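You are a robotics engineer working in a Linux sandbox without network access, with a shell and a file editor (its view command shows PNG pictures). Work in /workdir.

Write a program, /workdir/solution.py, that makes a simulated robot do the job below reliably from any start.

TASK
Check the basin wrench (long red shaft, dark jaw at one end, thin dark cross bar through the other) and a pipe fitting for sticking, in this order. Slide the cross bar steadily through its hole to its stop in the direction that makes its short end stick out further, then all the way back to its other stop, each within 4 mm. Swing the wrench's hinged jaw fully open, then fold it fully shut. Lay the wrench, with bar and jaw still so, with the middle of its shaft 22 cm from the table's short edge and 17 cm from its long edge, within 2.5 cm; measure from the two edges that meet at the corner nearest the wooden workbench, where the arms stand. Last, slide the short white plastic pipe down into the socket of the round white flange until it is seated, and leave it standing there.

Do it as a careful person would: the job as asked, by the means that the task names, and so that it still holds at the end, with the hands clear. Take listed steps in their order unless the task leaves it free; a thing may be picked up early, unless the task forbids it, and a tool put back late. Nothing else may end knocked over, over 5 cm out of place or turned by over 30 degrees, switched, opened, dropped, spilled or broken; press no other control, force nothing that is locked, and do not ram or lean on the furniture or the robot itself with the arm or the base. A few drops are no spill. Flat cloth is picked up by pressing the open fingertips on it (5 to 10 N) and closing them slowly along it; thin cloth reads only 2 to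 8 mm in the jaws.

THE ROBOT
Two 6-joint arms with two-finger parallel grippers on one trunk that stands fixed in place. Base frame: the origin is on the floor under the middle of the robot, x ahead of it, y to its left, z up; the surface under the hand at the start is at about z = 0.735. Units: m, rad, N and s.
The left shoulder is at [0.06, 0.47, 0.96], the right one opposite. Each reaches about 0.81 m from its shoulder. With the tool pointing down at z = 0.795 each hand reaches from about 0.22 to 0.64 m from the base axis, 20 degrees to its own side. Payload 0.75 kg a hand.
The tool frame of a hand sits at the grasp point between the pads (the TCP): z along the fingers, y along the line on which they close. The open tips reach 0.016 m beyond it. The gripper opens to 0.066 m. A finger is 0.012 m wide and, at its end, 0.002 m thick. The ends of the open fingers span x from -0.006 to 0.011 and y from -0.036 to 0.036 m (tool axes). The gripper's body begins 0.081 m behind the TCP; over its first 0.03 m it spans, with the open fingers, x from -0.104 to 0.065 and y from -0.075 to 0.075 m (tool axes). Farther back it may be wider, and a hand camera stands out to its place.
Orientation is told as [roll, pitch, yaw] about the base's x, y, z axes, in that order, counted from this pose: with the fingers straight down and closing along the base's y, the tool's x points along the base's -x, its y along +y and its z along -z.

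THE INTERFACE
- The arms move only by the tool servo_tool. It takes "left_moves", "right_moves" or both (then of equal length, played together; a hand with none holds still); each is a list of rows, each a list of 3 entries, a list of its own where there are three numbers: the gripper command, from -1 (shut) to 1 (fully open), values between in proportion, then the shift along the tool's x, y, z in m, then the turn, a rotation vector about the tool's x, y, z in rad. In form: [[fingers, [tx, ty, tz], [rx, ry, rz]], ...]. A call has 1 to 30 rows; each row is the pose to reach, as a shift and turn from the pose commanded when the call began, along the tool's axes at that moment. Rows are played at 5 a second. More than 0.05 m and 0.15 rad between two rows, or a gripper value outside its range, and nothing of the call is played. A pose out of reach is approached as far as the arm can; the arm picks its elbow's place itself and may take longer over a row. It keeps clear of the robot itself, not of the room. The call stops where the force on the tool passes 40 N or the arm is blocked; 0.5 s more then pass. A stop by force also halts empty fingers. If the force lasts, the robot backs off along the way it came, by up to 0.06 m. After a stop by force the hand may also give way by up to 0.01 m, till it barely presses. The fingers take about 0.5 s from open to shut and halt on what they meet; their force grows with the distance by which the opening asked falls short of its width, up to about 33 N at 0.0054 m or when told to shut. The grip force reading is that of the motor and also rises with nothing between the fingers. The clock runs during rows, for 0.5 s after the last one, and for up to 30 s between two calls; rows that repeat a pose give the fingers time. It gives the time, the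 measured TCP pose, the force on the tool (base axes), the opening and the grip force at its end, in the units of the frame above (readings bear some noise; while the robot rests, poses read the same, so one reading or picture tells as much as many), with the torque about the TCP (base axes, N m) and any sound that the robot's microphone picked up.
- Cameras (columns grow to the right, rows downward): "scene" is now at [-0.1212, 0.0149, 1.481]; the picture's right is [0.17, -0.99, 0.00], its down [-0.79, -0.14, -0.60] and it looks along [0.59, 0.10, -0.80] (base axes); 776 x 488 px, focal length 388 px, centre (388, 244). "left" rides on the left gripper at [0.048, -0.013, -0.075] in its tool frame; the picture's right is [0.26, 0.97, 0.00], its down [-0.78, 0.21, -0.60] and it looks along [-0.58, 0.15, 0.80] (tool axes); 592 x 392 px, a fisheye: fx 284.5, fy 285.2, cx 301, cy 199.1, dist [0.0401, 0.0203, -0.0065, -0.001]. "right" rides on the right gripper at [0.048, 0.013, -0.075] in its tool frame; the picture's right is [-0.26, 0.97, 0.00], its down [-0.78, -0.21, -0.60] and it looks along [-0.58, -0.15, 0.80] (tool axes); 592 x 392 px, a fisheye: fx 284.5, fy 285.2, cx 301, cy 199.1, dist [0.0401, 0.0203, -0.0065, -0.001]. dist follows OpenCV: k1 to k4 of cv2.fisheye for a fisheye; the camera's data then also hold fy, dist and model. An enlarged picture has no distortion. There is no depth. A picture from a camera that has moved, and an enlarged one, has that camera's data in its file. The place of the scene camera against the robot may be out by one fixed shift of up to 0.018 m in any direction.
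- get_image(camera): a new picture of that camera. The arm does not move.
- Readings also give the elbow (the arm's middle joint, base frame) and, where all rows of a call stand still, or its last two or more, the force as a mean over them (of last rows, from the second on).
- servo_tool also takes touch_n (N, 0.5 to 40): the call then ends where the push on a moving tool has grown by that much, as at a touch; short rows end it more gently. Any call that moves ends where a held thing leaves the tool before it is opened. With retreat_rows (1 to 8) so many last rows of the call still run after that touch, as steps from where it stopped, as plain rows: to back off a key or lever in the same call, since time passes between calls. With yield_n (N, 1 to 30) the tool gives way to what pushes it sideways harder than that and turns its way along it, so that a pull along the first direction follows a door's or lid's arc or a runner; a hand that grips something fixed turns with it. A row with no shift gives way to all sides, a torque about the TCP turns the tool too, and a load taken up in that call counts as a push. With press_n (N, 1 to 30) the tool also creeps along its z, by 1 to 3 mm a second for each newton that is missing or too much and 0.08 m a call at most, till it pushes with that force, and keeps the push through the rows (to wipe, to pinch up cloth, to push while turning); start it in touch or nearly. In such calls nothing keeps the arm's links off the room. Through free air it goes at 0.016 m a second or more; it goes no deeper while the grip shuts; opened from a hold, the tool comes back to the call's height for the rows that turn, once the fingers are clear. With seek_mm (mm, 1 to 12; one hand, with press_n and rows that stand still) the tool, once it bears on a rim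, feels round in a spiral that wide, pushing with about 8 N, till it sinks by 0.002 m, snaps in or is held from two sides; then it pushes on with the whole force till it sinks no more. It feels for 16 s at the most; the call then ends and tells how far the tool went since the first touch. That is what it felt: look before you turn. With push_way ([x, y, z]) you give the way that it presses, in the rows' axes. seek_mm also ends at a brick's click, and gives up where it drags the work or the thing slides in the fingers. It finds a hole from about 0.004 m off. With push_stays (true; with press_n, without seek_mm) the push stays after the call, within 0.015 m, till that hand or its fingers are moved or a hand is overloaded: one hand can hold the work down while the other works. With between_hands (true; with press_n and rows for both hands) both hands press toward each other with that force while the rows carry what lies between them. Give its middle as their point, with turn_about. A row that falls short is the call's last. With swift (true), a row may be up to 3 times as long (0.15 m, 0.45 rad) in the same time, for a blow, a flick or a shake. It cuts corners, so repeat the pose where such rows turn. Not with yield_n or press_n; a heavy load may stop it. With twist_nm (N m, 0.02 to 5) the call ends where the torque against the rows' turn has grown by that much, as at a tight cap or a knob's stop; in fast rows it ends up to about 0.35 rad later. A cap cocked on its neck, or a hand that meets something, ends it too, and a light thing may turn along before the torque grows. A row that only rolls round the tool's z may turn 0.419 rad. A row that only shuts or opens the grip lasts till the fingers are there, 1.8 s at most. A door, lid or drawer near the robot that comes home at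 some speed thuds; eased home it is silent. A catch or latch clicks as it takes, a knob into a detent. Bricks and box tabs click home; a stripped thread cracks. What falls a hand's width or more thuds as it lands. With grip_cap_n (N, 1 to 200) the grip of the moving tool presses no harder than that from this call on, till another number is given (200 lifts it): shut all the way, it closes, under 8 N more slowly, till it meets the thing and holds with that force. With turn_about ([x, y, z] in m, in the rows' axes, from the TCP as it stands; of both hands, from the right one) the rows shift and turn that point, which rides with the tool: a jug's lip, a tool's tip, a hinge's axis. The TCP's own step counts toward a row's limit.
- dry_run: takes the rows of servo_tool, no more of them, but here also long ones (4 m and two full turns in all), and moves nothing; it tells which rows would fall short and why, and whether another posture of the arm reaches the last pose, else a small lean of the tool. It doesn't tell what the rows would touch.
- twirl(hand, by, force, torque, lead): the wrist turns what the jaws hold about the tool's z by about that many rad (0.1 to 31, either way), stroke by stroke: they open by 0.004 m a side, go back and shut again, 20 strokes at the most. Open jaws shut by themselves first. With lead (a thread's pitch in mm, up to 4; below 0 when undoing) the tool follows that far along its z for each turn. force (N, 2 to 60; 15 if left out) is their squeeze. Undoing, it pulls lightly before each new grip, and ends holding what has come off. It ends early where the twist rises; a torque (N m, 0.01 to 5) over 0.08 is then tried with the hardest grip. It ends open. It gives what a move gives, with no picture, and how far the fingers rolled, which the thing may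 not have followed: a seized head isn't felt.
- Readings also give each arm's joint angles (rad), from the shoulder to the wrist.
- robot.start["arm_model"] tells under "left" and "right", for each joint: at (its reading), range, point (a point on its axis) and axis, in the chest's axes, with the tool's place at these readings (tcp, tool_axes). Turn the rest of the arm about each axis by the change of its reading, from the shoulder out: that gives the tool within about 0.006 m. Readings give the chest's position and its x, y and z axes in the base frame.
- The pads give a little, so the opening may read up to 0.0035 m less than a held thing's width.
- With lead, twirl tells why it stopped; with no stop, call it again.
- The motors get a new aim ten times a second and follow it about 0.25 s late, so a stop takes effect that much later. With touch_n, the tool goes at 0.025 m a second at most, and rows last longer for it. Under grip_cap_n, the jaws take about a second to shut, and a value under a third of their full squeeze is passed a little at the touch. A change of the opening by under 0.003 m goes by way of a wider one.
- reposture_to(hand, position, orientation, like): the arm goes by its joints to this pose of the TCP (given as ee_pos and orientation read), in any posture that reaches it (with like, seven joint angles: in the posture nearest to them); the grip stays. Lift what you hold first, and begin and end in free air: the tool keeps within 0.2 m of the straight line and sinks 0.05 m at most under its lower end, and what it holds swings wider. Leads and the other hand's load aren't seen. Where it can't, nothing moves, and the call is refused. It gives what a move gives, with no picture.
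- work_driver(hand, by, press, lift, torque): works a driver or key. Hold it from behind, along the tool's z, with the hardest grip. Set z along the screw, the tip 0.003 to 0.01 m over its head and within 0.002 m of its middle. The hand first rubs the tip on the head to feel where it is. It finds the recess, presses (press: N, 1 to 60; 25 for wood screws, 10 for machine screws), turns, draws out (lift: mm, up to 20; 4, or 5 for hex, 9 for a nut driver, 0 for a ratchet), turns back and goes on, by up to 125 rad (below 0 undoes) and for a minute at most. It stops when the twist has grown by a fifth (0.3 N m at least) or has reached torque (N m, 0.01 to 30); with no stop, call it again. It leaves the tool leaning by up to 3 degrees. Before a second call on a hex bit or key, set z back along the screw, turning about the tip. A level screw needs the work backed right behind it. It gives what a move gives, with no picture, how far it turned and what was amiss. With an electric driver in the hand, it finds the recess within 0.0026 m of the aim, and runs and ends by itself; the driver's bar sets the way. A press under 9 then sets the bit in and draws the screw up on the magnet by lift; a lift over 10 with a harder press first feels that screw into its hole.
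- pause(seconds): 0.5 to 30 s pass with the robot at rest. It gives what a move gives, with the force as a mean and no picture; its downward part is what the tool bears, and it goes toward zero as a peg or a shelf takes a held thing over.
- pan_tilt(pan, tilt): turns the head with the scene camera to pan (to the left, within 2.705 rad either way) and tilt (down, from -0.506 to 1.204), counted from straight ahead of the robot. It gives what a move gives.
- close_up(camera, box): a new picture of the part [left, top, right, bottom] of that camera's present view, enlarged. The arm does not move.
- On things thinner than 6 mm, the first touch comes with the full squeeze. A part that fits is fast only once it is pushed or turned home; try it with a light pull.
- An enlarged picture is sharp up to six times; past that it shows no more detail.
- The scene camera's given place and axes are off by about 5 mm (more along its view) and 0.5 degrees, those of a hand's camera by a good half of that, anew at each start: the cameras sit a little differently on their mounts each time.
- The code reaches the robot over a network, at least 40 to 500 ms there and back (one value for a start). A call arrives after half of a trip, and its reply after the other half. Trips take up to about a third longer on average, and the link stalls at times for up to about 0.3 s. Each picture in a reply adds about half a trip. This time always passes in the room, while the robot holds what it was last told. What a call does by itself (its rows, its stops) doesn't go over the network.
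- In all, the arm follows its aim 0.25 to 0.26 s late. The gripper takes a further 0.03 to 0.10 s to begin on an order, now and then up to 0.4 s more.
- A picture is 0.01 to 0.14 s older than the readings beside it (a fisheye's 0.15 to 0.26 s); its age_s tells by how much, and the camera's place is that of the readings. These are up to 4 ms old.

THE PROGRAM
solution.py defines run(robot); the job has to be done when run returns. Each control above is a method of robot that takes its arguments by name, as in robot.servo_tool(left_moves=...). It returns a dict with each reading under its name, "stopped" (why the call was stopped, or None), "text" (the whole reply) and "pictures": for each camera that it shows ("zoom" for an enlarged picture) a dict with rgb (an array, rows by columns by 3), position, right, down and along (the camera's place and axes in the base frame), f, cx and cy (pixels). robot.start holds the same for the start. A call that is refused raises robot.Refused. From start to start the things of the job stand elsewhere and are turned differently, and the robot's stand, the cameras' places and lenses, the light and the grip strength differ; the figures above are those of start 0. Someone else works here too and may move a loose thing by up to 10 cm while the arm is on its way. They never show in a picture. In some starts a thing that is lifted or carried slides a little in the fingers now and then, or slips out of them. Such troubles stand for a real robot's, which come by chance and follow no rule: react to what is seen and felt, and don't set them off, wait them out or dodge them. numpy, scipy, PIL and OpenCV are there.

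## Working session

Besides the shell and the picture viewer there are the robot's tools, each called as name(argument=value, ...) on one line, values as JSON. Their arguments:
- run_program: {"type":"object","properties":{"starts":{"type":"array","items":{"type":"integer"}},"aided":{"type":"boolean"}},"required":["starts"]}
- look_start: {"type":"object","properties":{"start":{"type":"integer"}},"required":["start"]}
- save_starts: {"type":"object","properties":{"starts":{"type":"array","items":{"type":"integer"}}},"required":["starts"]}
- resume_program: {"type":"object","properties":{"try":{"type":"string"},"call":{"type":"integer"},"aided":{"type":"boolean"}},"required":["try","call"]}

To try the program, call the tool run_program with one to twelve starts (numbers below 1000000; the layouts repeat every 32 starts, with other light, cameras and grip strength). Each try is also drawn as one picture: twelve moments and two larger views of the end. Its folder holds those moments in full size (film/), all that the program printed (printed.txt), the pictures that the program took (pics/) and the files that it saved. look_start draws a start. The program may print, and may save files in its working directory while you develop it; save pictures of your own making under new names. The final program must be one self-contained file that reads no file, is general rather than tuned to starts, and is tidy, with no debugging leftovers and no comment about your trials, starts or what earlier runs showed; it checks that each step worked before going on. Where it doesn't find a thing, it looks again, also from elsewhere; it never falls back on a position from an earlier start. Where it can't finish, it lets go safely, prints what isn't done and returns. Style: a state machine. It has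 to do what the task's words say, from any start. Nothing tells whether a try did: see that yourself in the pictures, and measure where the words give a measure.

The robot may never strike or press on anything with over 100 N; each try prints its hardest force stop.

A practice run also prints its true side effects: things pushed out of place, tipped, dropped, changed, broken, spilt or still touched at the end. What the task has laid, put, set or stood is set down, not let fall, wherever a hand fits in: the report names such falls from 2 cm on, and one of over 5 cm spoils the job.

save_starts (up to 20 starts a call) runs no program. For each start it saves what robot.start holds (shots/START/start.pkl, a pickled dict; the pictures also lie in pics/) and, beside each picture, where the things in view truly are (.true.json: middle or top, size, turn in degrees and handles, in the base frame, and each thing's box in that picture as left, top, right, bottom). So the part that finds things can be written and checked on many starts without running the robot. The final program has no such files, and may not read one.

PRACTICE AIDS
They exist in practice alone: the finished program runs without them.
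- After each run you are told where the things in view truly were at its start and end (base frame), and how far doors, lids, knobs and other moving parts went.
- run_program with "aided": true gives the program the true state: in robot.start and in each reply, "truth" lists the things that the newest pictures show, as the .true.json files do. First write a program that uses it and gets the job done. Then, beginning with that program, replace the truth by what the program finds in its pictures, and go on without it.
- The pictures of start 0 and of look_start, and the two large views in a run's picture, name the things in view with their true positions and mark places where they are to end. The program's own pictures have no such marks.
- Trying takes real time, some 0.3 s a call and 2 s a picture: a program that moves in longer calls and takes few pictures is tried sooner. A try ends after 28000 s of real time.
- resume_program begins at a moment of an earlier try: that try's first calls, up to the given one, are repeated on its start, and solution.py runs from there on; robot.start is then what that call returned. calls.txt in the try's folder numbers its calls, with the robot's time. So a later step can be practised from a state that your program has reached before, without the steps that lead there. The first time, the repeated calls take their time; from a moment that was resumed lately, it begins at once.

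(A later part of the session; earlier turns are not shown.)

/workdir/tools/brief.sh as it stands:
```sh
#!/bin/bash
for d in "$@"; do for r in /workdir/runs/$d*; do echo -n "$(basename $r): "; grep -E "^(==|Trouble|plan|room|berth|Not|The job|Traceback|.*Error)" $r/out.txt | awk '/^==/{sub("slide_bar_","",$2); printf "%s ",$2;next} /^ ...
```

run_program(starts=[92,124,156,101,133,79,80,88,95], aided=true)

```text
start 92: the program ran to its end; ended at 280 s after 138 calls; force stops 0; side effects: none; picture: runs/046_start92/film.png
truly, at the start (base frame, m): wrench cross bar middle [0.298, 0.47, 0.744], slid to 0.008 (shut 0.0, open 0.03); wrench jaw middle [0.571, 0.433, 0.746], turned to 0.2 degrees (shut 0.0, open 60.0); basin wrench middle [0.426, 0.442, 0.745], turned 1.0 degrees; folding table top [0.55, -0.05, 0.735], turned -90.0 degrees; white pipe stub middle [0.297, 0.299, 0.746], turned -49.0 degrees; socket flange middle [0.461, 0.283, 0.751], turned -166.0 degrees; rubber stopper middle [0.363, 0.051, 0.746], turned 0.0 degrees; rubber eraser block middle [0.365, 0.084, 0.747], turned -10.0 degrees; square key middle [0.386, 0.066, 0.742], turned -101.0 degrees; steel coupler middle [0.402, 0.048, 0.744], turned 0.0 degrees; dark nut middle [0.398, 0.067, 0.741], turned 0.0 degrees; wooden dowel middle [0.392, -0.041, 0.741], turned -2.0 degrees; green cap middle [0.374, -0.069, 0.744], turned 0.0 degrees; brass slug middle [0.414, 0.065, 0.741], turned 0.0 degrees; rubber washer middle [0.43, 0.05, 0.74], turned 0.0 degrees; pocket screwdriver middle [0.433, -0.057, 0.744], turned -4.0 degrees
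truly, at the end (base frame, m): wrench cross bar middle [0.342, 0.232, 0.744], slid to 0.0002 (shut 0.0, open 0.03); wrench jaw middle [0.484, 0.47, 0.746], turned to 2.2 degrees (shut 0.0, open 60.0); basin wrench middle [0.422, 0.339, 0.745], turned 70.0 degrees; folding table top [0.55, -0.05, 0.735], turned -90.0 degrees; white pipe stub middle [0.468, 0.278, 0.796], turned 83.0 degrees; socket flange middle [0.468, 0.278, 0.751], turned -167.0 degrees; right tool box latch middle [0.307, -0.53, 0.924], turned to 84.0 degrees (shut 0.0, open 100.0); braided connector middle [0.427, -0.444, 0.816], turned -90.0 degrees; copper pipe middle [0.449, -0.469, 0.803], turned 4.0 degrees; oil tin cap middle [0.442, -0.59, 0.787], turned 100.0 degrees; hand cleaner jar middle [0.486, -0.522, 0.791], turned 119.0 degrees; tool box middle [0.477, -0.382, 0.834], turned -90.0 degrees; cutting oil tin middle [0.477, -0.584, 0.787], turned 100.0 degrees; primer can cap middle [0.556, -0.495, 0.856], turned 0.0 degrees; ferrule pack middle [0.467, -0.424, 0.801], turned -102.0 degrees; brass plug middle [0.461, -0.489, 0.77], turned 0.0 degrees
truly, parts that move: wrench cross bar slides from 0 (shut) to 30 (open) mm: 8 at the start, -0 to 30 on the way, 0.2 at the end; wrench jaw turns from 0 (shut) to 60 (open) degrees: 0.2 at the start, -0 to 60 on the way, 2.2 at the end; right tool box latch turns from 0 (shut) to 100 (open) degrees: 84 at the start, 84 to 84 on the way, 84 at the end; left tool box latch turns from 0 (shut) to 100 (open) degrees: 84 at the start, 84 to 84 on the way, 84 at the end; large roller wheel turns from 0 (shut) to 360 (open) degrees: 0.7 at the start, 0.7 to 0.7 on the way, 0.7 at the end; small roller wheel turns from 0 (shut) to 360 (open) degrees: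 0.4 at the start, 0.4 to 0.4 on the way, 0.4 at the end
The job is done.

start 124: the program ran to its end; ended at 326 s after 180 calls; force stops 0; side effects: screwdriver was pushed out of place; picture: runs/046_start124/film.png
truly, at the start (base frame, m): wrench cross bar middle [0.298, 0.47, 0.744], slid to 0.008 (shut 0.0, open 0.03); wrench jaw middle [0.571, 0.433, 0.746], turned to 0.2 degrees (shut 0.0, open 60.0); basin wrench middle [0.426, 0.442, 0.745], turned 1.0 degrees; folding table top [0.55, -0.05, 0.735], turned -90.0 degrees; white pipe stub middle [0.297, 0.299, 0.746], turned -49.0 degrees; socket flange middle [0.461, 0.283, 0.751], turned -166.0 degrees; rubber stopper middle [0.363, 0.051, 0.746], turned 0.0 degrees; rubber eraser block middle [0.365, 0.084, 0.747], turned -10.0 degrees; square key middle [0.386, 0.066, 0.742], turned -101.0 degrees; steel coupler middle [0.402, 0.048, 0.744], turned 0.0 degrees; dark nut middle [0.398, 0.067, 0.741], turned 0.0 degrees; wooden dowel middle [0.392, -0.041, 0.741], turned -2.0 degrees; green cap middle [0.374, -0.069, 0.744], turned 0.0 degrees; brass slug middle [0.414, 0.065, 0.741], turned 0.0 degrees; rubber washer middle [0.43, 0.05, 0.74], turned 0.0 degrees; carpenter pencil middle [0.429, 0.075, 0.741], turned -18.0 degrees
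truly, at the end (base frame, m): wrench cross bar middle [0.293, 0.356, 0.744], slid to 0.0001 (shut 0.0, open 0.03); wrench jaw middle [0.57, 0.352, 0.746], turned to -0.0 degrees (shut 0.0, open 60.0); basin wrench middle [0.426, 0.34, 0.745], turned 10.0 degrees; folding table top [0.55, -0.05, 0.735], turned -90.0 degrees; white pipe stub middle [0.339, 0.226, 0.746], turned -49.0 degrees; socket flange middle [0.461, 0.283, 0.751], turned -166.0 degrees; right tool box latch middle [0.307, -0.53, 0.924], turned to 84.0 degrees (shut 0.0, open 100.0); braided connector middle [0.427, -0.444, 0.816], turned -90.0 degrees; copper pipe middle [0.449, -0.469, 0.803], turned 4.0 degrees; oil tin cap middle [0.442, -0.59, 0.787], turned 100.0 degrees; hand cleaner jar middle [0.486, -0.522, 0.791], turned 119.0 degrees; tool box middle [0.477, -0.382, 0.834], turned -90.0 degrees; cutting oil tin middle [0.477, -0.584, 0.787], turned 100.0 degrees; ferrule pack middle [0.467, -0.424, 0.801], turned -102.0 degrees; primer can cap middle [0.556, -0.495, 0.856], turned 0.0 degrees; brass plug middle [0.461, -0.489, 0.77], turned 0.0 degrees
truly, parts that move: wrench cross bar slides from 0 (shut) to 30 (open) mm: 8 at the start, -0 to 30 on the way, 0.1 at the end; wrench jaw turns from 0 (shut) to 60 (open) degrees: 0.2 at the start, -0 to 60 on the way, -0 at the end; right tool box latch turns from 0 (shut) to 100 (open) degrees: 84 at the start, 84 to 84 on the way, 84 at the end; left tool box latch turns from 0 (shut) to 100 (open) degrees: 84 at the start, 84 to 84 on the way, 84 at the end; large roller wheel turns from 0 (shut) to 360 (open) degrees: 0.7 at the start, 0.2 to 0.7 on the way, 0.2 at the end; small roller wheel turns from 0 (shut) to 360 (open) degrees: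 0.4 at the start, 0.4 to 3.5 on the way, 3.5 at the end
Trouble: the white pipe is not where it was
Trouble: the white pipe is not where it was
Trouble: the white pipe is not where it was
Trouble: the white pipe is not where it was
Trouble: the white pipe is not where it was
Trouble: the white pipe is not where it was
Trouble: the fingers missed the white pipe
Not done: seat the pipe in the flange

start 156: the program ran to its end; ended at 384 s after 171 calls; force stops 0; side effects: none; picture: runs/046_start156/film.png
truly, at the start (base frame, m): wrench cross bar middle [0.298, 0.47, 0.744], slid to 0.008 (shut 0.0, open 0.03); wrench jaw middle [0.571, 0.433, 0.746], turned to 0.2 degrees (shut 0.0, open 60.0); basin wrench middle [0.427, 0.442, 0.745], turned 1.0 degrees; folding table top [0.55, -0.05, 0.735], turned -90.0 degrees; white pipe stub middle [0.297, 0.299, 0.746], turned -49.0 degrees; socket flange middle [0.461, 0.283, 0.751], turned -166.0 degrees; rubber stopper middle [0.363, 0.051, 0.746], turned 0.0 degrees; rubber eraser block middle [0.365, 0.084, 0.747], turned -10.0 degrees; square key middle [0.386, 0.066, 0.742], turned -101.0 degrees; steel coupler middle [0.402, 0.048, 0.744], turned 0.0 degrees; dark nut middle [0.398, 0.067, 0.741], turned 0.0 degrees; green cap middle [0.374, -0.069, 0.744], turned 0.0 degrees; wooden dowel middle [0.392, -0.041, 0.741], turned -2.0 degrees; brass slug middle [0.414, 0.065, 0.741], turned 0.0 degrees; pocket screwdriver middle [0.433, -0.057, 0.744], turned -4.0 degrees; rubber washer middle [0.43, 0.05, 0.74], turned 0.0 degrees
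truly, at the end (base frame, m): wrench cross bar middle [0.344, 0.227, 0.744], slid to 0.0007 (shut 0.0, open 0.03); wrench jaw middle [0.463, 0.477, 0.746], turned to 3.7 degrees (shut 0.0, open 60.0); basin wrench middle [0.414, 0.34, 0.745], turned 75.0 degrees; folding table top [0.55, -0.05, 0.735], turned -90.0 degrees; white pipe stub middle [0.463, 0.279, 0.796], turned 88.0 degrees; socket flange middle [0.463, 0.279, 0.751], turned -165.0 degrees; right tool box latch middle [0.307, -0.531, 0.924], turned to 84.0 degrees (shut 0.0, open 100.0); braided connector middle [0.427, -0.444, 0.816], turned -90.0 degrees; copper pipe middle [0.449, -0.469, 0.803], turned 4.0 degrees; oil tin cap middle [0.441, -0.59, 0.787], turned 100.0 degrees; aerator pack middle [0.436, -0.42, 0.801], turned -105.0 degrees; hand cleaner jar middle [0.485, -0.522, 0.791], turned 119.0 degrees; tool box middle [0.477, -0.383, 0.834], turned -90.0 degrees; cutting oil tin middle [0.477, -0.584, 0.787], turned 100.0 degrees; primer can cap middle [0.556, -0.495, 0.856], turned 0.0 degrees; ferrule pack middle [0.467, -0.424, 0.801], turned -102.0 degrees
truly, parts that move: wrench cross bar slides from 0 (shut) to 30 (open) mm: 8 at the start, -0 to 30 on the way, 0.7 at the end; wrench jaw turns from 0 (shut) to 60 (open) degrees: 0.2 at the start, 0 to 60 on the way, 3.7 at the end; left tool box latch turns from 0 (shut) to 100 (open) degrees: 84 at the start, 84 to 84 on the way, 84 at the end; right tool box latch turns from 0 (shut) to 100 (open) degrees: 84 at the start, 84 to 84 on the way, 84 at the end; large roller wheel turns from 0 (shut) to 360 (open) degrees: 0.7 at the start, 0.7 to 0.7 on the way, 0.7 at the end; small roller wheel turns from 0 (shut) to 360 (open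) degrees: 0.4 at the start, 0.4 to 0.4 on the way, 0.4 at the end
Trouble: the basin wrench is not where it was
Trouble: the left arm was stopped: stopped in row 1 (left hand): the held thing left the tool; the commanded pose is now the measured one
The job is done.

start 101: the program ran to its end; ended at 630 s after 288 calls; force stops 1, the hardest at 46 N; side effects: none; picture: runs/046_start101/film.png
truly, at the start (base frame, m): wrench cross bar middle [0.248, -0.08, 0.744], slid to 0.008 (shut 0.0, open 0.03); wrench jaw middle [0.521, -0.117, 0.746], turned to 0.2 degrees (shut 0.0, open 60.0); basin wrench middle [0.376, -0.108, 0.745], turned 1.0 degrees; folding table top [0.45, -0.6, 0.735], turned -90.0 degrees; white pipe stub middle [0.252, -0.333, 0.746], turned -4.0 degrees; socket flange middle [0.38, -0.293, 0.751], turned -90.0 degrees; bagged supply tube middle [0.445, -0.041, 0.745], turned -2.0 degrees; flux brush middle [0.327, -0.445, 0.741], turned 3.0 degrees; yellow pencil middle [0.412, -0.441, 0.744], turned -177.0 degrees; carpenter pencil middle [0.329, -0.475, 0.741], turned -18.0 degrees; rubber eraser block middle [0.265, -0.466, 0.747], turned -10.0 degrees; large socket middle [0.349, -0.501, 0.748], turned 0.0 degrees; amber screwdriver middle [0.399, -0.453, 0.751], turned -179.0 degrees; brass slug middle [0.314, -0.485, 0.741], turned 0.0 degrees; dark nut middle [0.298, -0.483, 0.741], turned 0.0 degrees; square key middle [0.286, -0.484, 0.742], turned -101.0 degrees
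truly, at the end (base frame, m): wrench cross bar middle [0.275, -0.334, 0.744], slid to 0.0002 (shut 0.0, open 0.03); wrench jaw middle [0.355, -0.068, 0.746], turned to 2.3 degrees (shut 0.0, open 60.0); basin wrench middle [0.327, -0.211, 0.745], turned 84.0 degrees; folding table top [0.45, -0.6, 0.735], turned -90.0 degrees; white pipe stub middle [0.382, -0.29, 0.796], turned -154.0 degrees; socket flange middle [0.382, -0.29, 0.751], turned -90.0 degrees; left tool box latch middle [0.207, -0.784, 0.924], turned to 84.0 degrees (shut 0.0, open 100.0); screw packet middle [0.319, -0.754, 0.825], turned 4.0 degrees; steel coupler middle [0.302, -0.502, 0.744], turned 0.0 degrees; large socket middle [0.349, -0.501, 0.748], turned 0.0 degrees; rubber stopper middle [0.263, -0.499, 0.746], turned 0.0 degrees; pocket screwdriver middle [0.333, -0.607, 0.744], turned -4.0 degrees; wooden dowel middle [0.292, -0.591, 0.741], turned -2.0 degrees; parts dish middle [0.322, -0.765, 0.83], turned 1.0 degrees; steel ferrule middle [0.345, -0.596, 0.742], turned 0.0 degrees; green cap middle [0.274, -0.619, 0.744], turned 0.0 degrees
truly, parts that move: wrench cross bar slides from 0 (shut) to 30 (open) mm: 8 at the start, -0 to 30 on the way, 0.2 at the end; wrench jaw turns from 0 (shut) to 60 (open) degrees: 0.2 at the start, -0 to 60 on the way, 2.3 at the end; left tool box latch turns from 0 (shut) to 100 (open) degrees: 84 at the start, 84 to 84 on the way, 84 at the end; large roller wheel turns from 0 (shut) to 360 (open) degrees: 0.7 at the start, 0.7 to 0.7 on the way, 0.7 at the end; small roller wheel turns from 0 (shut) to 360 (open) degrees: 0.4 at the start, 0.4 to 0.4 on the way, 0.4 at the end
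Trouble: the basin wrench is not where it was
Trouble: the fingers came down on something
Trouble: the fingers came down on something
Trouble: the right arm was stopped: stopped in row 5 (right hand): the force on the tool passed its limit at 46 N (the readings are from after the stop) (hand on the robot's body); the commanded pose is now the measured one
Trouble: the fingers came down on something
The job is done.

start 133: the program ran to its end; ended at 351 s after 176 calls; force stops 0; side effects: none; picture: runs/046_start133/film.png
truly, at the start (base frame, m): wrench cross bar middle [0.248, -0.08, 0.744], slid to 0.008 (shut 0.0, open 0.03); wrench jaw middle [0.52, -0.117, 0.746], turned to 0.2 degrees (shut 0.0, open 60.0); basin wrench middle [0.376, -0.108, 0.745], turned 1.0 degrees; white pipe stub middle [0.252, -0.333, 0.746], turned -4.0 degrees; socket flange middle [0.38, -0.293, 0.751], turned -90.0 degrees; bagged supply tube middle [0.445, -0.041, 0.745], turned -2.0 degrees; large roller wheel middle [0.453, -0.256, 0.747], turned to 0.7 degrees (shut 0.0, open 360.0); midget wrench pouch middle [0.455, -0.375, 0.738], turned -1.0 degrees; spline roller middle [0.512, -0.322, 0.747], turned -48.0 degrees; amber screwdriver middle [0.399, -0.454, 0.751], turned -179.0 degrees; carpenter pencil middle [0.329, -0.475, 0.741], turned -18.0 degrees; rubber eraser block middle [0.265, -0.466, 0.747], turned -10.0 degrees; brass slug middle [0.314, -0.485, 0.741], turned 0.0 degrees; square key middle [0.286, -0.484, 0.742], turned -101.0 degrees; dark nut middle [0.298, -0.483, 0.741], turned 0.0 degrees; large socket middle [0.349, -0.501, 0.748], turned 0.0 degrees
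truly, at the end (base frame, m): wrench cross bar middle [0.252, -0.323, 0.744], slid to 0.0 (shut 0.0, open 0.03); wrench jaw middle [0.392, -0.084, 0.746], turned to 0.0 degrees (shut 0.0, open 60.0); basin wrench middle [0.331, -0.215, 0.745], turned 70.0 degrees; folding table top [0.45, -0.6, 0.735], turned -90.0 degrees; white pipe stub middle [0.38, -0.289, 0.796], turned -96.0 degrees; socket flange middle [0.38, -0.289, 0.751], turned -89.0 degrees; left tool box latch middle [0.207, -0.785, 0.924], turned to 84.0 degrees (shut 0.0, open 100.0); parts dish middle [0.322, -0.765, 0.83], turned 1.0 degrees; large socket middle [0.349, -0.501, 0.748], turned 0.0 degrees; pocket screwdriver middle [0.333, -0.607, 0.744], turned -4.0 degrees; steel coupler middle [0.302, -0.502, 0.744], turned 0.0 degrees; wooden dowel middle [0.292, -0.591, 0.741], turned -2.0 degrees; steel ferrule middle [0.345, -0.596, 0.742], turned 0.0 degrees; rubber stopper middle [0.263, -0.499, 0.746], turned 0.0 degrees; green cap middle [0.273, -0.619, 0.744], turned 0.0 degrees; rubber washer middle [0.33, -0.5, 0.74], turned 0.0 degrees
truly, parts that move: wrench cross bar slides from 0 (shut) to 30 (open) mm: 8 at the start, -0 to 30 on the way, 0 at the end; wrench jaw turns from 0 (shut) to 60 (open) degrees: 0.2 at the start, -0 to 60 on the way, 0 at the end; large roller wheel turns from 0 (shut) to 360 (open) degrees: 0.7 at the start, 0.7 to 0.7 on the way, 0.7 at the end; left tool box latch turns from 0 (shut) to 100 (open) degrees: 84 at the start, 84 to 84 on the way, 84 at the end; small roller wheel turns from 0 (shut) to 360 (open) degrees: 0.4 at the start, 0.4 to 0.4 on the way, 0.4 at the end
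The job is done.

start 79: the program ran to its end; ended at 399 s after 177 calls; force stops 0; side effects: none; picture: runs/046_start79/film.png
truly, at the start (base frame, m): wrench cross bar middle [0.239, 0.049, 0.744], slid to 0.008 (shut 0.0, open 0.03); wrench jaw middle [0.458, 0.216, 0.746], turned to 0.2 degrees (shut 0.0, open 60.0); basin wrench middle [0.35, 0.121, 0.745], turned 46.0 degrees; white pipe stub middle [0.301, -0.054, 0.746], turned -72.0 degrees; socket flange middle [0.512, -0.052, 0.751], turned 42.0 degrees; bagged supply tube middle [0.379, 0.251, 0.745], turned 43.0 degrees; brad box middle [0.604, 0.318, 0.746], turned 108.0 degrees; rubber eraser block middle [0.552, -0.177, 0.747], turned 35.0 degrees; square key middle [0.58, -0.175, 0.742], turned -56.0 degrees; rubber stopper middle [0.574, -0.202, 0.746], turned 45.0 degrees; large roller wheel middle [0.537, 0.104, 0.747], turned to 0.7 degrees (shut 0.0, open 360.0); dark nut middle [0.588, -0.165, 0.741], turned 45.0 degrees; carpenter pencil middle [0.604, -0.139, 0.741], turned 27.0 degrees; brass slug middle [0.6, -0.156, 0.741], turned 45.0 degrees; steel coupler middle [0.604, -0.176, 0.744], turned 45.0 degrees; rubber washer middle [0.623, -0.155, 0.74], turned 45.0 degrees
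truly, at the end (base frame, m): wrench cross bar middle [0.403, -0.095, 0.744], slid to 0.0001 (shut 0.0, open 0.03); wrench jaw middle [0.384, 0.181, 0.746], turned to 0.1 degrees (shut 0.0, open 60.0); basin wrench middle [0.408, 0.039, 0.745], turned 105.0 degrees; folding table top [0.778, -0.141, 0.735], turned -45.0 degrees; white pipe stub middle [0.512, -0.051, 0.796], turned 103.0 degrees; socket flange middle [0.512, -0.051, 0.751], turned 43.0 degrees; bagged supply tube middle [0.379, 0.251, 0.745], turned 43.0 degrees
truly, parts that move: wrench cross bar slides from 0 (shut) to 30 (open) mm: 8 at the start, -0 to 30 on the way, 0.1 at the end; wrench jaw turns from 0 (shut) to 60 (open) degrees: 0.2 at the start, 0 to 60 on the way, 0.1 at the end; large roller wheel turns from 0 (shut) to 360 (open) degrees: 0.7 at the start, 0.7 to 0.7 on the way, 0.7 at the end; small roller wheel turns from 0 (shut) to 360 (open) degrees: 0.4 at the start, 0.4 to 0.4 on the way, 0.4 at the end; left tool box latch turns from 0 (shut) to 100 (open) degrees: 84 at the start, 84 to 84 on the way, 84 at the end
The job is done.

start 80: the program ran to its end; ended at 438 s after 214 calls; force stops 0; side effects: none; picture: runs/046_start80/film.png
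truly, at the start (base frame, m): wrench cross bar middle [0.298, 0.01, 0.744], slid to 0.008 (shut 0.0, open 0.03); wrench jaw middle [0.517, 0.176, 0.746], turned to 0.2 degrees (shut 0.0, open 60.0); basin wrench middle [0.409, 0.081, 0.745], turned 46.0 degrees; white pipe stub middle [0.456, -0.153, 0.746], turned 33.0 degrees; socket flange middle [0.453, -0.008, 0.751], turned -24.0 degrees; bagged supply tube middle [0.379, 0.251, 0.745], turned 43.0 degrees; rubber eraser block middle [0.552, -0.177, 0.747], turned 35.0 degrees; square key middle [0.58, -0.175, 0.742], turned -56.0 degrees; rubber stopper middle [0.574, -0.202, 0.746], turned 45.0 degrees; dark nut middle [0.588, -0.165, 0.741], turned 45.0 degrees; brass slug middle [0.6, -0.156, 0.741], turned 45.0 degrees; carpenter pencil middle [0.604, -0.139, 0.741], turned 27.0 degrees; steel coupler middle [0.604, -0.176, 0.744], turned 45.0 degrees; rubber washer middle [0.623, -0.155, 0.74], turned 45.0 degrees; large socket middle [0.637, -0.143, 0.748], turned 45.0 degrees; large roller wheel middle [0.537, 0.104, 0.747], turned to 0.7 degrees (shut 0.0, open 360.0)
truly, at the end (base frame, m): wrench cross bar middle [0.315, -0.047, 0.744], slid to 0.0001 (shut 0.0, open 0.03); wrench jaw middle [0.497, 0.161, 0.746], turned to 0.0 degrees (shut 0.0, open 60.0); basin wrench middle [0.413, 0.044, 0.745], turned 59.0 degrees; folding table top [0.778, -0.141, 0.735], turned -45.0 degrees; white pipe stub middle [0.455, -0.002, 0.796], turned -9.0 degrees; socket flange middle [0.455, -0.002, 0.751], turned -26.0 degrees; bagged supply tube middle [0.379, 0.251, 0.745], turned 43.0 degrees
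truly, parts that move: wrench cross bar slides from 0 (shut) to 30 (open) mm: 8 at the start, -0 to 30 on the way, 0.1 at the end; wrench jaw turns from 0 (shut) to 60 (open) degrees: 0.2 at the start, 0 to 60 on the way, 0 at the end; large roller wheel turns from 0 (shut) to 360 (open) degrees: 0.7 at the start, 0.7 to 0.7 on the way, 0.7 at the end; small roller wheel turns from 0 (shut) to 360 (open) degrees: 0.4 at the start, 0.4 to 0.4 on the way, 0.4 at the end
Trouble: the white pipe is not where it was
Trouble: the white pipe is not where it was
The job is done.

start 88: the program ran to its end; ended at 404 s after 183 calls; force stops 0; side effects: none; picture: runs/046_start88/film.png
truly, at the start (base frame, m): wrench cross bar middle [0.318, 0.072, 0.744], slid to 0.008 (shut 0.0, open 0.03); wrench jaw middle [0.537, 0.238, 0.746], turned to 0.1 degrees (shut 0.0, open 60.0); basin wrench middle [0.429, 0.143, 0.745], turned 46.0 degrees; white pipe stub middle [0.451, -0.12, 0.746], turned -146.0 degrees; socket flange middle [0.46, 0.031, 0.751], turned -84.0 degrees; bagged supply tube middle [0.379, 0.251, 0.745], turned 43.0 degrees; large roller wheel middle [0.537, 0.104, 0.747], turned to 0.7 degrees (shut 0.0, open 360.0); rubber eraser block middle [0.552, -0.177, 0.747], turned 35.0 degrees; brad box middle [0.604, 0.317, 0.746], turned 108.0 degrees; square key middle [0.58, -0.175, 0.742], turned -56.0 degrees; midget wrench pouch middle [0.622, 0.021, 0.738], turned 44.0 degrees; carpenter pencil middle [0.604, -0.139, 0.741], turned 27.0 degrees; rubber stopper middle [0.574, -0.202, 0.746], turned 45.0 degrees; spline roller middle [0.625, 0.099, 0.747], turned -3.0 degrees; steel coupler middle [0.604, -0.177, 0.744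], turned 45.0 degrees; rubber washer middle [0.623, -0.156, 0.74], turned 45.0 degrees
truly, at the end (base frame, m): wrench cross bar middle [0.405, -0.096, 0.744], slid to 0.0 (shut 0.0, open 0.03); wrench jaw middle [0.394, 0.18, 0.746], turned to 0.1 degrees (shut 0.0, open 60.0); basin wrench middle [0.414, 0.037, 0.745], turned 103.0 degrees; folding table top [0.778, -0.141, 0.735], turned -45.0 degrees; white pipe stub middle [0.485, 0.045, 0.796], turned 103.0 degrees; socket flange middle [0.485, 0.045, 0.751], turned -83.0 degrees; bagged supply tube middle [0.381, 0.255, 0.745], turned 42.0 degrees
truly, parts that move: wrench cross bar slides from 0 (shut) to 30 (open) mm: 8 at the start, -0 to 30 on the way, 0 at the end; wrench jaw turns from 0 (shut) to 60 (open) degrees: 0.1 at the start, -0 to 60 on the way, 0.1 at the end; large roller wheel turns from 0 (shut) to 360 (open) degrees: 0.7 at the start, 0.7 to 0.7 on the way, 0.7 at the end; small roller wheel turns from 0 (shut) to 360 (open) degrees: 0.4 at the start, 0.4 to 0.4 on the way, 0.4 at the end; left tool box latch turns from 0 (shut) to 100 (open) degrees: 84 at the start, 84 to 84 on the way, 84 at the end
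The job is done.

start 95: the program ran to its end; ended at 369 s after 156 calls; force stops 0; side effects: none; picture: runs/046_start95/film.png
truly, at the start (base frame, m): wrench cross bar middle [0.284, 0.058, 0.744], slid to 0.008 (shut 0.0, open 0.03); wrench jaw middle [0.503, 0.224, 0.746], turned to 0.2 degrees (shut 0.0, open 60.0); basin wrench middle [0.395, 0.129, 0.745], turned 46.0 degrees; white pipe stub middle [0.494, -0.069, 0.746], turned -35.0 degrees; socket flange middle [0.511, 0.026, 0.751], turned -45.0 degrees; bagged supply tube middle [0.379, 0.251, 0.745], turned 43.0 degrees; brad box middle [0.604, 0.317, 0.746], turned 108.0 degrees; large roller wheel middle [0.537, 0.104, 0.747], turned to 0.7 degrees (shut 0.0, open 360.0); solder spool middle [0.681, 0.29, 0.756], turned 5.0 degrees; spline roller middle [0.625, 0.099, 0.747], turned -3.0 degrees; torpedo level middle [0.683, 0.198, 0.747], turned 136.0 degrees; rubber eraser block middle [0.552, -0.177, 0.747], turned 35.0 degrees; large screwdriver middle [0.639, 0.158, 0.748], turned 153.0 degrees; rubber stopper middle [0.574, -0.202, 0.746], turned 45.0 degrees; midget wrench pouch middle [0.622, 0.021, 0.738], turned 44.0 degrees; bagged drain plug middle [0.765, 0.209, 0.775], turned -45.0 degrees
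truly, at the end (base frame, m): wrench cross bar middle [0.315, -0.048, 0.744], slid to 0.0002 (shut 0.0, open 0.03); wrench jaw middle [0.503, 0.155, 0.746], turned to 0.0 degrees (shut 0.0, open 60.0); basin wrench middle [0.416, 0.04, 0.745], turned 58.0 degrees; white pipe stub middle [0.513, 0.025, 0.796], turned -156.0 degrees; socket flange middle [0.513, 0.025, 0.751], turned -44.0 degrees; bagged supply tube middle [0.379, 0.251, 0.745], turned 43.0 degrees
truly, parts that move: wrench cross bar slides from 0 (shut) to 30 (open) mm: 8 at the start, -0 to 30 on the way, 0.2 at the end; wrench jaw turns from 0 (shut) to 60 (open) degrees: 0.2 at the start, -0 to 60 on the way, 0 at the end; large roller wheel turns from 0 (shut) to 360 (open) degrees: 0.7 at the start, 0.7 to 0.7 on the way, 0.7 at the end; small roller wheel turns from 0 (shut) to 360 (open) degrees: 0.4 at the start, 0.4 to 0.4 on the way, 0.4 at the end
The job is done.
```

```bash
cd /workdir; tools/brief.sh 046_ | cut -c1-900; grep -v "^   \(parts\|depth\|down\)" runs/046_start124/out.txt | cut -c1-200 | sed -n 1,130p
```

```text
046_start101:  out [room 3.61] (b 0.0r) (b 0.12r) back (b 0.01r) <Trouble: the basin wrench is not where it was> recover survey back (b 1.39r) <Trouble: the fingers came down on something> recover survey back (b 1.39r) <Trouble: the fingers came down on something> recover survey back [room 1.99] (b 1.99r) <Trouble: the right arm was stopped: stopped in row 5 (right hand): the force on the tool passed its limit at 4> recover survey back [room 1.99] (b 1.99r) <Trouble: the fingers came down on something> recover survey back [room 2.59] (b 0.0r) (b 0.0r) swing_jaw (b 1.53r) swing_jaw (b 1.74r) lay_wrench [berth 2.06] (w 0.71r) (b 0.41r) check_wrench survey seat_pipe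 (w 0.85r) find_socket enter_socket push_home check_all <The job is done.> 
046_start124:  out (b 0.13l) back (b 0.14l) swing_jaw (b 0.16l) lay_wrench [berth 0.47] (b 0.16l) check_wrench survey seat_pipe (w 0.91l) <Trouble: the white pipe is not where it was> recover survey seat_pipe (w 1.02l) <Trouble: the white pipe is not where it was> recover survey seat_pipe (w 1.19l) <Trouble: the white pipe is not where it was> recover survey seat_pipe (w 1.55l) <Trouble: the white pipe is not where it was> recover survey seat_pipe (w 1.64l) <Trouble: the white pipe is not where it was> recover survey seat_pipe (w 1.62l) <Trouble: the white pipe is not where it was> recover survey seat_pipe (w 0.85l) <Trouble: the fingers missed the white pipe> recover survey give_up <Not done: seat the pipe in the flange> 
046_start133:  out [room 3.44] (b 0.0r) (b 0.0r) back (b 0.0r) swing_jaw (b 1.67r) lay_wrench [berth 2.63] (w 0.87r) (b 6.39r) check_wrench survey seat_pipe (w 1.18r) find_socket enter_socket push_home check_all <The job is done.> 
046_start156:  out (b 0.14l) back (b 0.14l) swing_jaw (b 0.17l) <Trouble: the basin wrench is not where it was> recover survey swing_jaw (b 0.65l) lay_wrench [berth 1.72] (b 0.0l) <Trouble: the left arm was stopped: stopped in row 1 (left hand): the held thing left the tool; the commanded p> recover survey lay_wrench [berth 1.53] (b 0.0l) check_wrench survey seat_pipe (w 1.58l) find_socket enter_socket push_home check_all <The job is done.> 
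046_start79:  out [room 5.09] (b 0.0l) (b 0.28l) back (b 0.32l) swing_jaw (b 0.41l) lay_wrench [berth 1.92] (b 0.15l) check_wrench survey seat_pipe (w 0.5r) find_socket enter_socket push_home check_all <The job is done.> 
046_start80:  out (b 0.11r) back (b 0.18r) swing_jaw [room 2.15] (b 1.04l) (b 0.14l) lay_wrench [berth 0.81] (b 0.56l) check_wrench survey seat_pipe (w 1.54r) <Trouble: the white pipe is not where it was> recover survey seat_pipe (w 1.9r) <Trouble: the white pipe is not where it was> recover survey seat_pipe (w 0.62r) seat_pipe (w 0.43r) find_socket enter_socket push_home check_all <The job is done.> 
046_start88:  out (b 0.19l) back (b 0.19l) swing_jaw (b 0.12l) lay_wrench [berth 1.94] (f 0.36l) (b 0.19l) check_wrench survey seat_pipe (w 1.64r) find_socket enter_socket push_home check_all <The job is done.> 
046_start92:  out (b 0.1l) back (b 0.1l) swing_jaw (b 0.17l) lay_wrench [berth 1.6] (b 0.01l) check_wrench survey seat_pipe (w 1.59l) find_socket enter_socket push_home check_all <The job is done.> 
046_start95:  out (b 0.18l) back (b 0.19l) swing_jaw (b 0.02l) lay_wrench [berth 0.69] (b 0.32l) check_wrench survey seat_pipe (w 1.24l) find_socket enter_socket push_home check_all <The job is done.> 
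== set_up W 426,442,745 y1 t0 | 0.008 | 0.2 | P 297,299,746 y-49 t0 | F 461,283,751 y-166 t0
   find basin wrench [(0.46, 0.75, [0.434, 0.44]), (0.12, 0.41, [0.44, 0.44]), (0.1, 0.35, [0.411, 0.439]), (0.09, 0.35, [0.467, 0.441]), (0.03, 0.31, [0.629, 0.19])]
table [ 0.5556 -0.0516  0.735   1.5627] 0.7 lift 0.0019 goal [0.4288 0.3395 0.735 ]
   find flange [(0.43, 0.8, [0.468, 0.281]), (0.28, 0.64, [0.645, -0.268]), (0.2, 0.47, [0.666, 0.503]), (0.19, 0.51, [0.667, -0.244]), (0.19, 0.5, [0.613, -0.266])]
== calibrate W 426,442,745 y1 t0 | 0.008 | 0.2 | P 297,299,746 y-49 t0 | F 461,283,751 y-166 t0
   track basin wrench [(0.36, 0.71, [0.0, -0.0, 0.0, 0.0])]
   track flange [(0.32, 0.81, [-0.0, -1.0, 0.0, 0.0])]
calibrated left 7 562 True [-0.   -0.04 -0.29 -3.99 -4.03 -8.22] [ 3.  -2.7 -0. ] [-0.06  0.31  0.  ] 0.5
   track basin wrench [(0.36, 0.7, [-0.0, 0.0, 0.0, 0.0])]
   track flange [(0.37, 0.81, [0.0, 0.0, 0.0, 0.0])]
lined up left basin wrench [ -8.1 -11.3   0.  -24.5]
== survey W 426,442,745 y1 t0 | 0.008 | 0.2 | P 297,299,746 y-49 t0 | F 461,283,751 y-166 t0
   track basin wrench [(0.37, 0.71, [0.0, 0.0, 0.0, -0.0])]
   track flange [(0.29, 0.81, [0.0, 0.0, 0.0, 0.0])]
   find white pipe [(0.48, 0.79, [0.646, 0.307]), (0.35, 0.73, [0.643, 0.317]), (0.23, 0.46, [0.655, 0.299]), (0.16, 0.65, [0.629, -0.215]), (0.15, 0.61, [0.641, -0.215])]
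   track white pipe [(0.21, 0.69, [-0.0, 0.0, 0.0, 5.0])]
== slide_bar_out W 426,442,745 y1 t0 | 0.008 | 0.2 | P 297,299,746 y-49 t0 | F 461,283,751 y-166 t0
plan basin wrench 1 0.13 left [ 12.  18. 138.  -0.  24. -69.]
   track basin wrench [(0.22, 0.58, [-1.0, 1.0, 0.0, 0.0])]
   held 0.0091 [-0.7  0.4 -0.4  1.   3.5 -2.3] W 426,442,745 y1 t0 | 0.0081 | 0.4 | P 297,299,746 y-49 t0 | F 461,283,751 y-166 t0
   press 2.0
   stroke [ 0.7  2.7 -1.4 -1.1 -0.   4.3] 0.0091 W 426,437,746 y3 t2 | 0.03 | 0.3 | P 297,299,746 y-49 t0 | F 461,283,751 y-166 t0
   track basin wrench [(0.33, 0.59, [-1.0, -5.0, 0.0, 34.0])]
== slide_bar_back W 426,438,745 y3 t0 | 0.03 | 0.3 | P 297,299,746 y-49 t0 | F 461,283,751 y-166 t0
plan basin wrench 1 0.14 left [ 18.  19. 136.  -0.  25. -62.]
   track basin wrench [(0.34, 0.59, [-0.0, 0.0, 0.0, -1.0])]
   held 0.0089 [ 0.2 -0.4 -0.3 -0.5 -4.4  1.5] W 426,438,745 y3 t0 | 0.0299 | 0.2 | P 339,226,746 y-49 t0 | F 461,283,751 y-166 t0
   press 2.2
   stroke [ 2.1 -3.2 -0.8 -1.6 -6.5 -8.7] 0.0089 W 428,442,745 y1 t1 | -0.0 | 0.2 | P 339,226,746 y-49 t0 | F 461,283,751 y-166 t0
   track basin wrench [(0.28, 0.58, [3.0, 4.0, 0.0, -35.0])]
== swing_jaw W 428,443,745 y1 t0 | 0.0 | 0.2 | P 339,226,746 y-49 t0 | F 461,283,751 y-166 t0
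plan basin wrench 2 0.16 left [ -0.  50.  72.  13.  59. -96.]
   track basin wrench [(0.26, 0.59, [0.0, 0.0, 0.0, -4.0])]
   held 0.0264 [-0.6  0.  -0.4 -3.5  1.4  5.9] W 427,443,745 y1 t0 | 0.0 | 0.2 | P 339,226,746 y-49 t0 | F 461,283,751 y-166 t0
   stroke 0.0266 W 429,438,745 y4 t0 | 0.0 | 60.0 | P 339,226,746 y-49 t0 | F 461,283,751 y-166 t0
   track basin wrench [(0.24, 0.6, [-1.0, 3.0, 0.0, -11.0])]
   open True 61.7 W 429,438,745 y4 t0 | 0.0 | 60.0 | P 339,226,746 y-49 t0 | F 461,283,751 y-166 t0
   stroke 0.0265 W 427,449,745 y-1 t1 | 0.0 | -0.0 | P 339,226,746 y-49 t0 | F 461,283,751 y-166 t0
   track basin wrench [(0.32, 0.63, [-0.0, 7.0, 0.0, -60.0])]
== lay_wrench W 427,449,745 y-1 t0 | 0.0 | -0.0 | P 339,226,746 y-49 t0 | F 461,283,751 y-166 t0
berth 0.47 [4. 0.] 10.0
plan basin wrench 0 0.16 left [  2.  30. 111.  -0.  38.   1.]
   track basin wrench [(0.28, 0.59, [0.0, -1.0, 0.0, 6.0])]
   held 0.0167 [0.2 0.1 0.1 0.7 0.6 2.1] W 427,448,745 y-1 t0 | 0.0001 | -0.0 | P 339,226,746 y-49 t0 | F 461,283,751 y-166 t0
   lifted 0.018 [ 0.6  0.5 -0.9 -3.1 -2.3  2.4] W 428,449,763 y-1 t1 | 0.0001 | -0.0 | P 339,226,746 y-49 t0 | F 461,283,751 y-166 t0
   carried [ 1.4 -0.  -0.   1.9 -0.7 -3.1] 0.0167 W 426,341,762 y10 t1 | 0.0001 | -0.0 | P 339,226,746 y-49 t0 | F 461,283,751 y-166 t0
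   set [ 1.1 -1.   0.9 -2.  -2.7  2.9] W 425,340,745 y10 t0 | 0.0001 | 0.0 | P 339,226,746 y-49 t0 | F 461,283,751 y-166 t0
   track basin wrench [(0.46, 0.69, [3.0, -1.0, 0.0, 3.0])]
== check_wrench W 426,340,745 y10 t0 | 0.0001 | -0.0 | P 339,226,746 y-49 t0 | F 461,283,751 y-166 t0
   track basin wrench [(0.35, 0.72, [-2.0, -1.0, 0.0, -1.0])]
off goal [ 5.  -1.6]
== survey W 426,340,745 y10 t0 | 0.0001 | -0.0 | P 339,226,746 y-49 t0 | F 461,283,751 y-166 t0
   track basin wrench [(0.37, 0.73, [0.0, -0.0, 0.0, -0.0])]
   track flange [(0.32, 0.82, [0.0, 0.0, 0.0, 0.0])]
   track white pipe [(0.23, 0.7, [0.0, -0.0, 0.0, -1.0])]
== seat_pipe W 426,340,745 y10 t0 | 0.0001 | -0.0 | P 339,226,746 y-49 t0 | F 461,283,751 y-166 t0
plan white pipe 0 0.91 left [  4.  54.  68.  39.  44. -95.]
   track white pipe [(0.07, 0.37, [1.0, 2.0, 0.0, 14.0])]
Trouble: the white pipe is not where it was
== recover W 426,340,745 y10 t0 | 0.0001 | -0.0 | P 339,226,746 y-49 t0 | F 461,283,751 y-166 t0
== survey W 426,340,745 y10 t0 | 0.0001 | -0.0 | P 339,226,746 y-49 t0 | F 461,283,751 y-166 t0
   track basin wrench [(0.47, 0.73, [-0.0, 0.0, 0.0, -0.0])]
   track flange [(0.32, 0.82, [0.0, 0.0, 0.0, 0.0])]
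   track white pipe [(0.21, 0.69, [-0.0, 0.0, 0.0, 1.0])]
== seat_pipe W 426,340,745 y10 t0 | 0.0001 | -0.0 | P 339,226,746 y-49 t0 | F 461,283,751 y-166 t0
plan white pipe 0 1.02 left [  1.  60.  60.  48.  55. -97.]
   track white pipe [(0.12, 0.56, [15.0, 15.0, 0.0, 21.0])]
   track white pipe [(0.08, 0.51, [-19.0, 3.0, 0.0, -69.0])]
Trouble: the white pipe is not where it was
== recover W 426,340,745 y10 t0 | 0.0001 | -0.0 | P 339,226,746 y-49 t0 | F 461,283,751 y-166 t0
== survey W 426,340,745 y10 t0 | 0.0001 | -0.0 | P 339,226,746 y-49 t0 | F 461,283,751 y-166 t0
   track basin wrench [(0.37, 0.73, [0.0, -0.0, 0.0, 0.0])]
   track flange [(0.32, 0.82, [-0.0, -0.0, 0.0, 0.0])]
   track white pipe [(0.21, 0.65, [-0.0, -3.0, 0.0, -26.0])]
== seat_pipe W 426,340,745 y10 t0 | 0.0001 | -0.0 | P 339,226,746 y-49 t0 | F 461,283,751 y-166 t0
plan white pipe 0 1.19 left [  -0.   58.   64.   50.   48. -106.]
   track white pipe [(0.08, 0.5, [-18.0, 1.0, 0.0, -25.0])]
Trouble: the white pipe is not where it was
== recover W 426,340,745 y10 t0 | 0.0001 | -0.0 | P 339,226,746 y-49 t0 | F 461,283,751 y-166 t0
== survey W 426,340,745 y10 t0 | 0.0001 | -0.0 | P 339,226,746 y-49 t0 | F 461,283,751 y-166 t0
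   track basin wrench [(0.37, 0.73, [0.0, 0.0, 0.0, -0.0])]
   track flange [(0.32, 0.82, [0.0, 0.0, 0.0, 0.0])]
   track white pipe [(0.23, 0.68, [-16.0, -12.0, 0.0, -41.0])]
== seat_pipe W 426,340,745 y10 t0 | 0.0001 | -0.0 | P 339,226,746 y-49 t0 | F 461,283,751 y-166 t0
plan white pipe 0 1.55 left [  4.  55.  66.  38.  46. -97.]
   track white pipe [(0.04, 0.49, [1.0, 3.0, 0.0, 21.0])]
Trouble: the white pipe is not where it was
== recover W 426,340,745 y10 t0 | 0.0001 | -0.0 | P 339,226,746 y-49 t0 | F 461,283,751 y-166 t0
== survey W 426,340,745 y10 t0 | 0.0001 | -0.0 | P 339,226,746 y-49 t0 | F 461,283,751 y-166 t0
   track basin wrench [(0.47, 0.73, [-0.0, -0.0, 0.0, 0.0])]
   track flange [(0.39, 0.82, [-0.0, -0.0, 0.0, 0.0])]
   track white pipe [(0.24, 0.71, [1.0, 0.0, 0.0, 44.0])]
== seat_pipe W 426,340,745 y10 t0 | 0.0001 | -0.0 | P 339,226,746 y-49 t0 | F 461,283,751 y-166 t0
plan white pipe 0 1.64 left [  1.  60.  60.  48.  55. -97.]
   track white pipe [(0.06, 0.48, [5.0, -2.0, 0.0, 2.0])]
Trouble: the white pipe is not where it was
== recover W 426,340,745 y10 t0 | 0.0001 | -0.0 | P 339,226,746 y-49 t0 | F 461,283,751 y-166 t0
== survey W 426,340,745 y10 t0 | 0.0001 | -0.0 | P 339,226,746 y-49 t0 | F 461,283,751 y-166 t0
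   track basin wrench [(0.37, 0.74, [-0.0, 0.0, 0.0, -0.0])]
   track flange [(0.32, 0.82, [0.0, 0.0, 0.0, 0.0])]
   track white pipe [(0.25, 0.72, [-2.0, 8.0, 0.0, 2.0])]
== seat_pipe W 426,340,745 y10 t0 | 0.0001 | -0.0 | P 339,226,746 y-49 t0 | F 461,283,751 y-166 t0
plan white pipe 0 1.62 left [   4.   57.   66.   51.   45. -104.]
   track white pipe [(0.18, 0.5, [1.0, 6.0, 0.0, -23.0])]
Trouble: the white pipe is not where it was
== recover W 426,340,745 y10 t0 | 0.0001 | -0.0 | P 339,226,746 y-49 t0 | F 461,283,751 y-166 t0
== survey W 426,340,745 y10 t0 | 0.0001 | -0.0 | P 339,226,746 y-49 t0 | F 461,283,751 y-166 t0
   track basin wrench [(0.37, 0.73, [0.0, -0.0, 0.0, 0.0])]
   track flange [(0.32, 0.82, [0.0, 0.0, 0.0, 0.0])]
   track white pipe [(0.2, 0.68, [2.0, -7.0, 0.0, 1.0])]
== seat_pipe W 426,340,745 y10 t0 | 0.0001 | -0.0 | P 339,226,746 y-49 t0 | F 461,283,751 y-166 t0
plan white pipe 0 0.85 left [ 6. 56. 65. 33. 44. 92.]
   track white pipe [(0.22, 0.74, [3.0, 4.0, 0.0, 6.0])]
   track white pipe [(0.22, 0.57, [-0.0, 1.0, 0.0, -4.0])]
   held 0.0046 [ 0.5 -0.6  0.6  1.7 -1.4  3.5] W 426,340,745 y10 t0 | 0.0001 | -0.0 | P 339,226,746 y-49 t0 | F 461,283,751 y-166 t0
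Trouble: the fingers missed the white pipe
== recover W 426,340,745 y10 t0 | 0.0001 | -0.0 | P 339,226,746 y-49 t0 | F 461,283,751 y-166 t0
== survey W 426,340,745 y10 t0 | 0.0001 | -0.0 | P 339,226,746 y-49 t0 | F 461,283,751 y-166 t0
   track basin wrench [(0.37, 0.73, [-0.0, 0.0, 0.0, 0.0])]
   track flange [(0.32, 0.82, [0.0, -0.0, 0.0, 0.0])]
   track white pipe [(0.18, 0.74, [-2.0, -5.0, 0.0, 57.0])]
== give_up W 426,340,745 y10 t0 | 0.0001 | -0.0 | P 339,226,746 y-49 t0 | F 461,283,751 y-166 t0
Not done: seat the pipe in the flange
```

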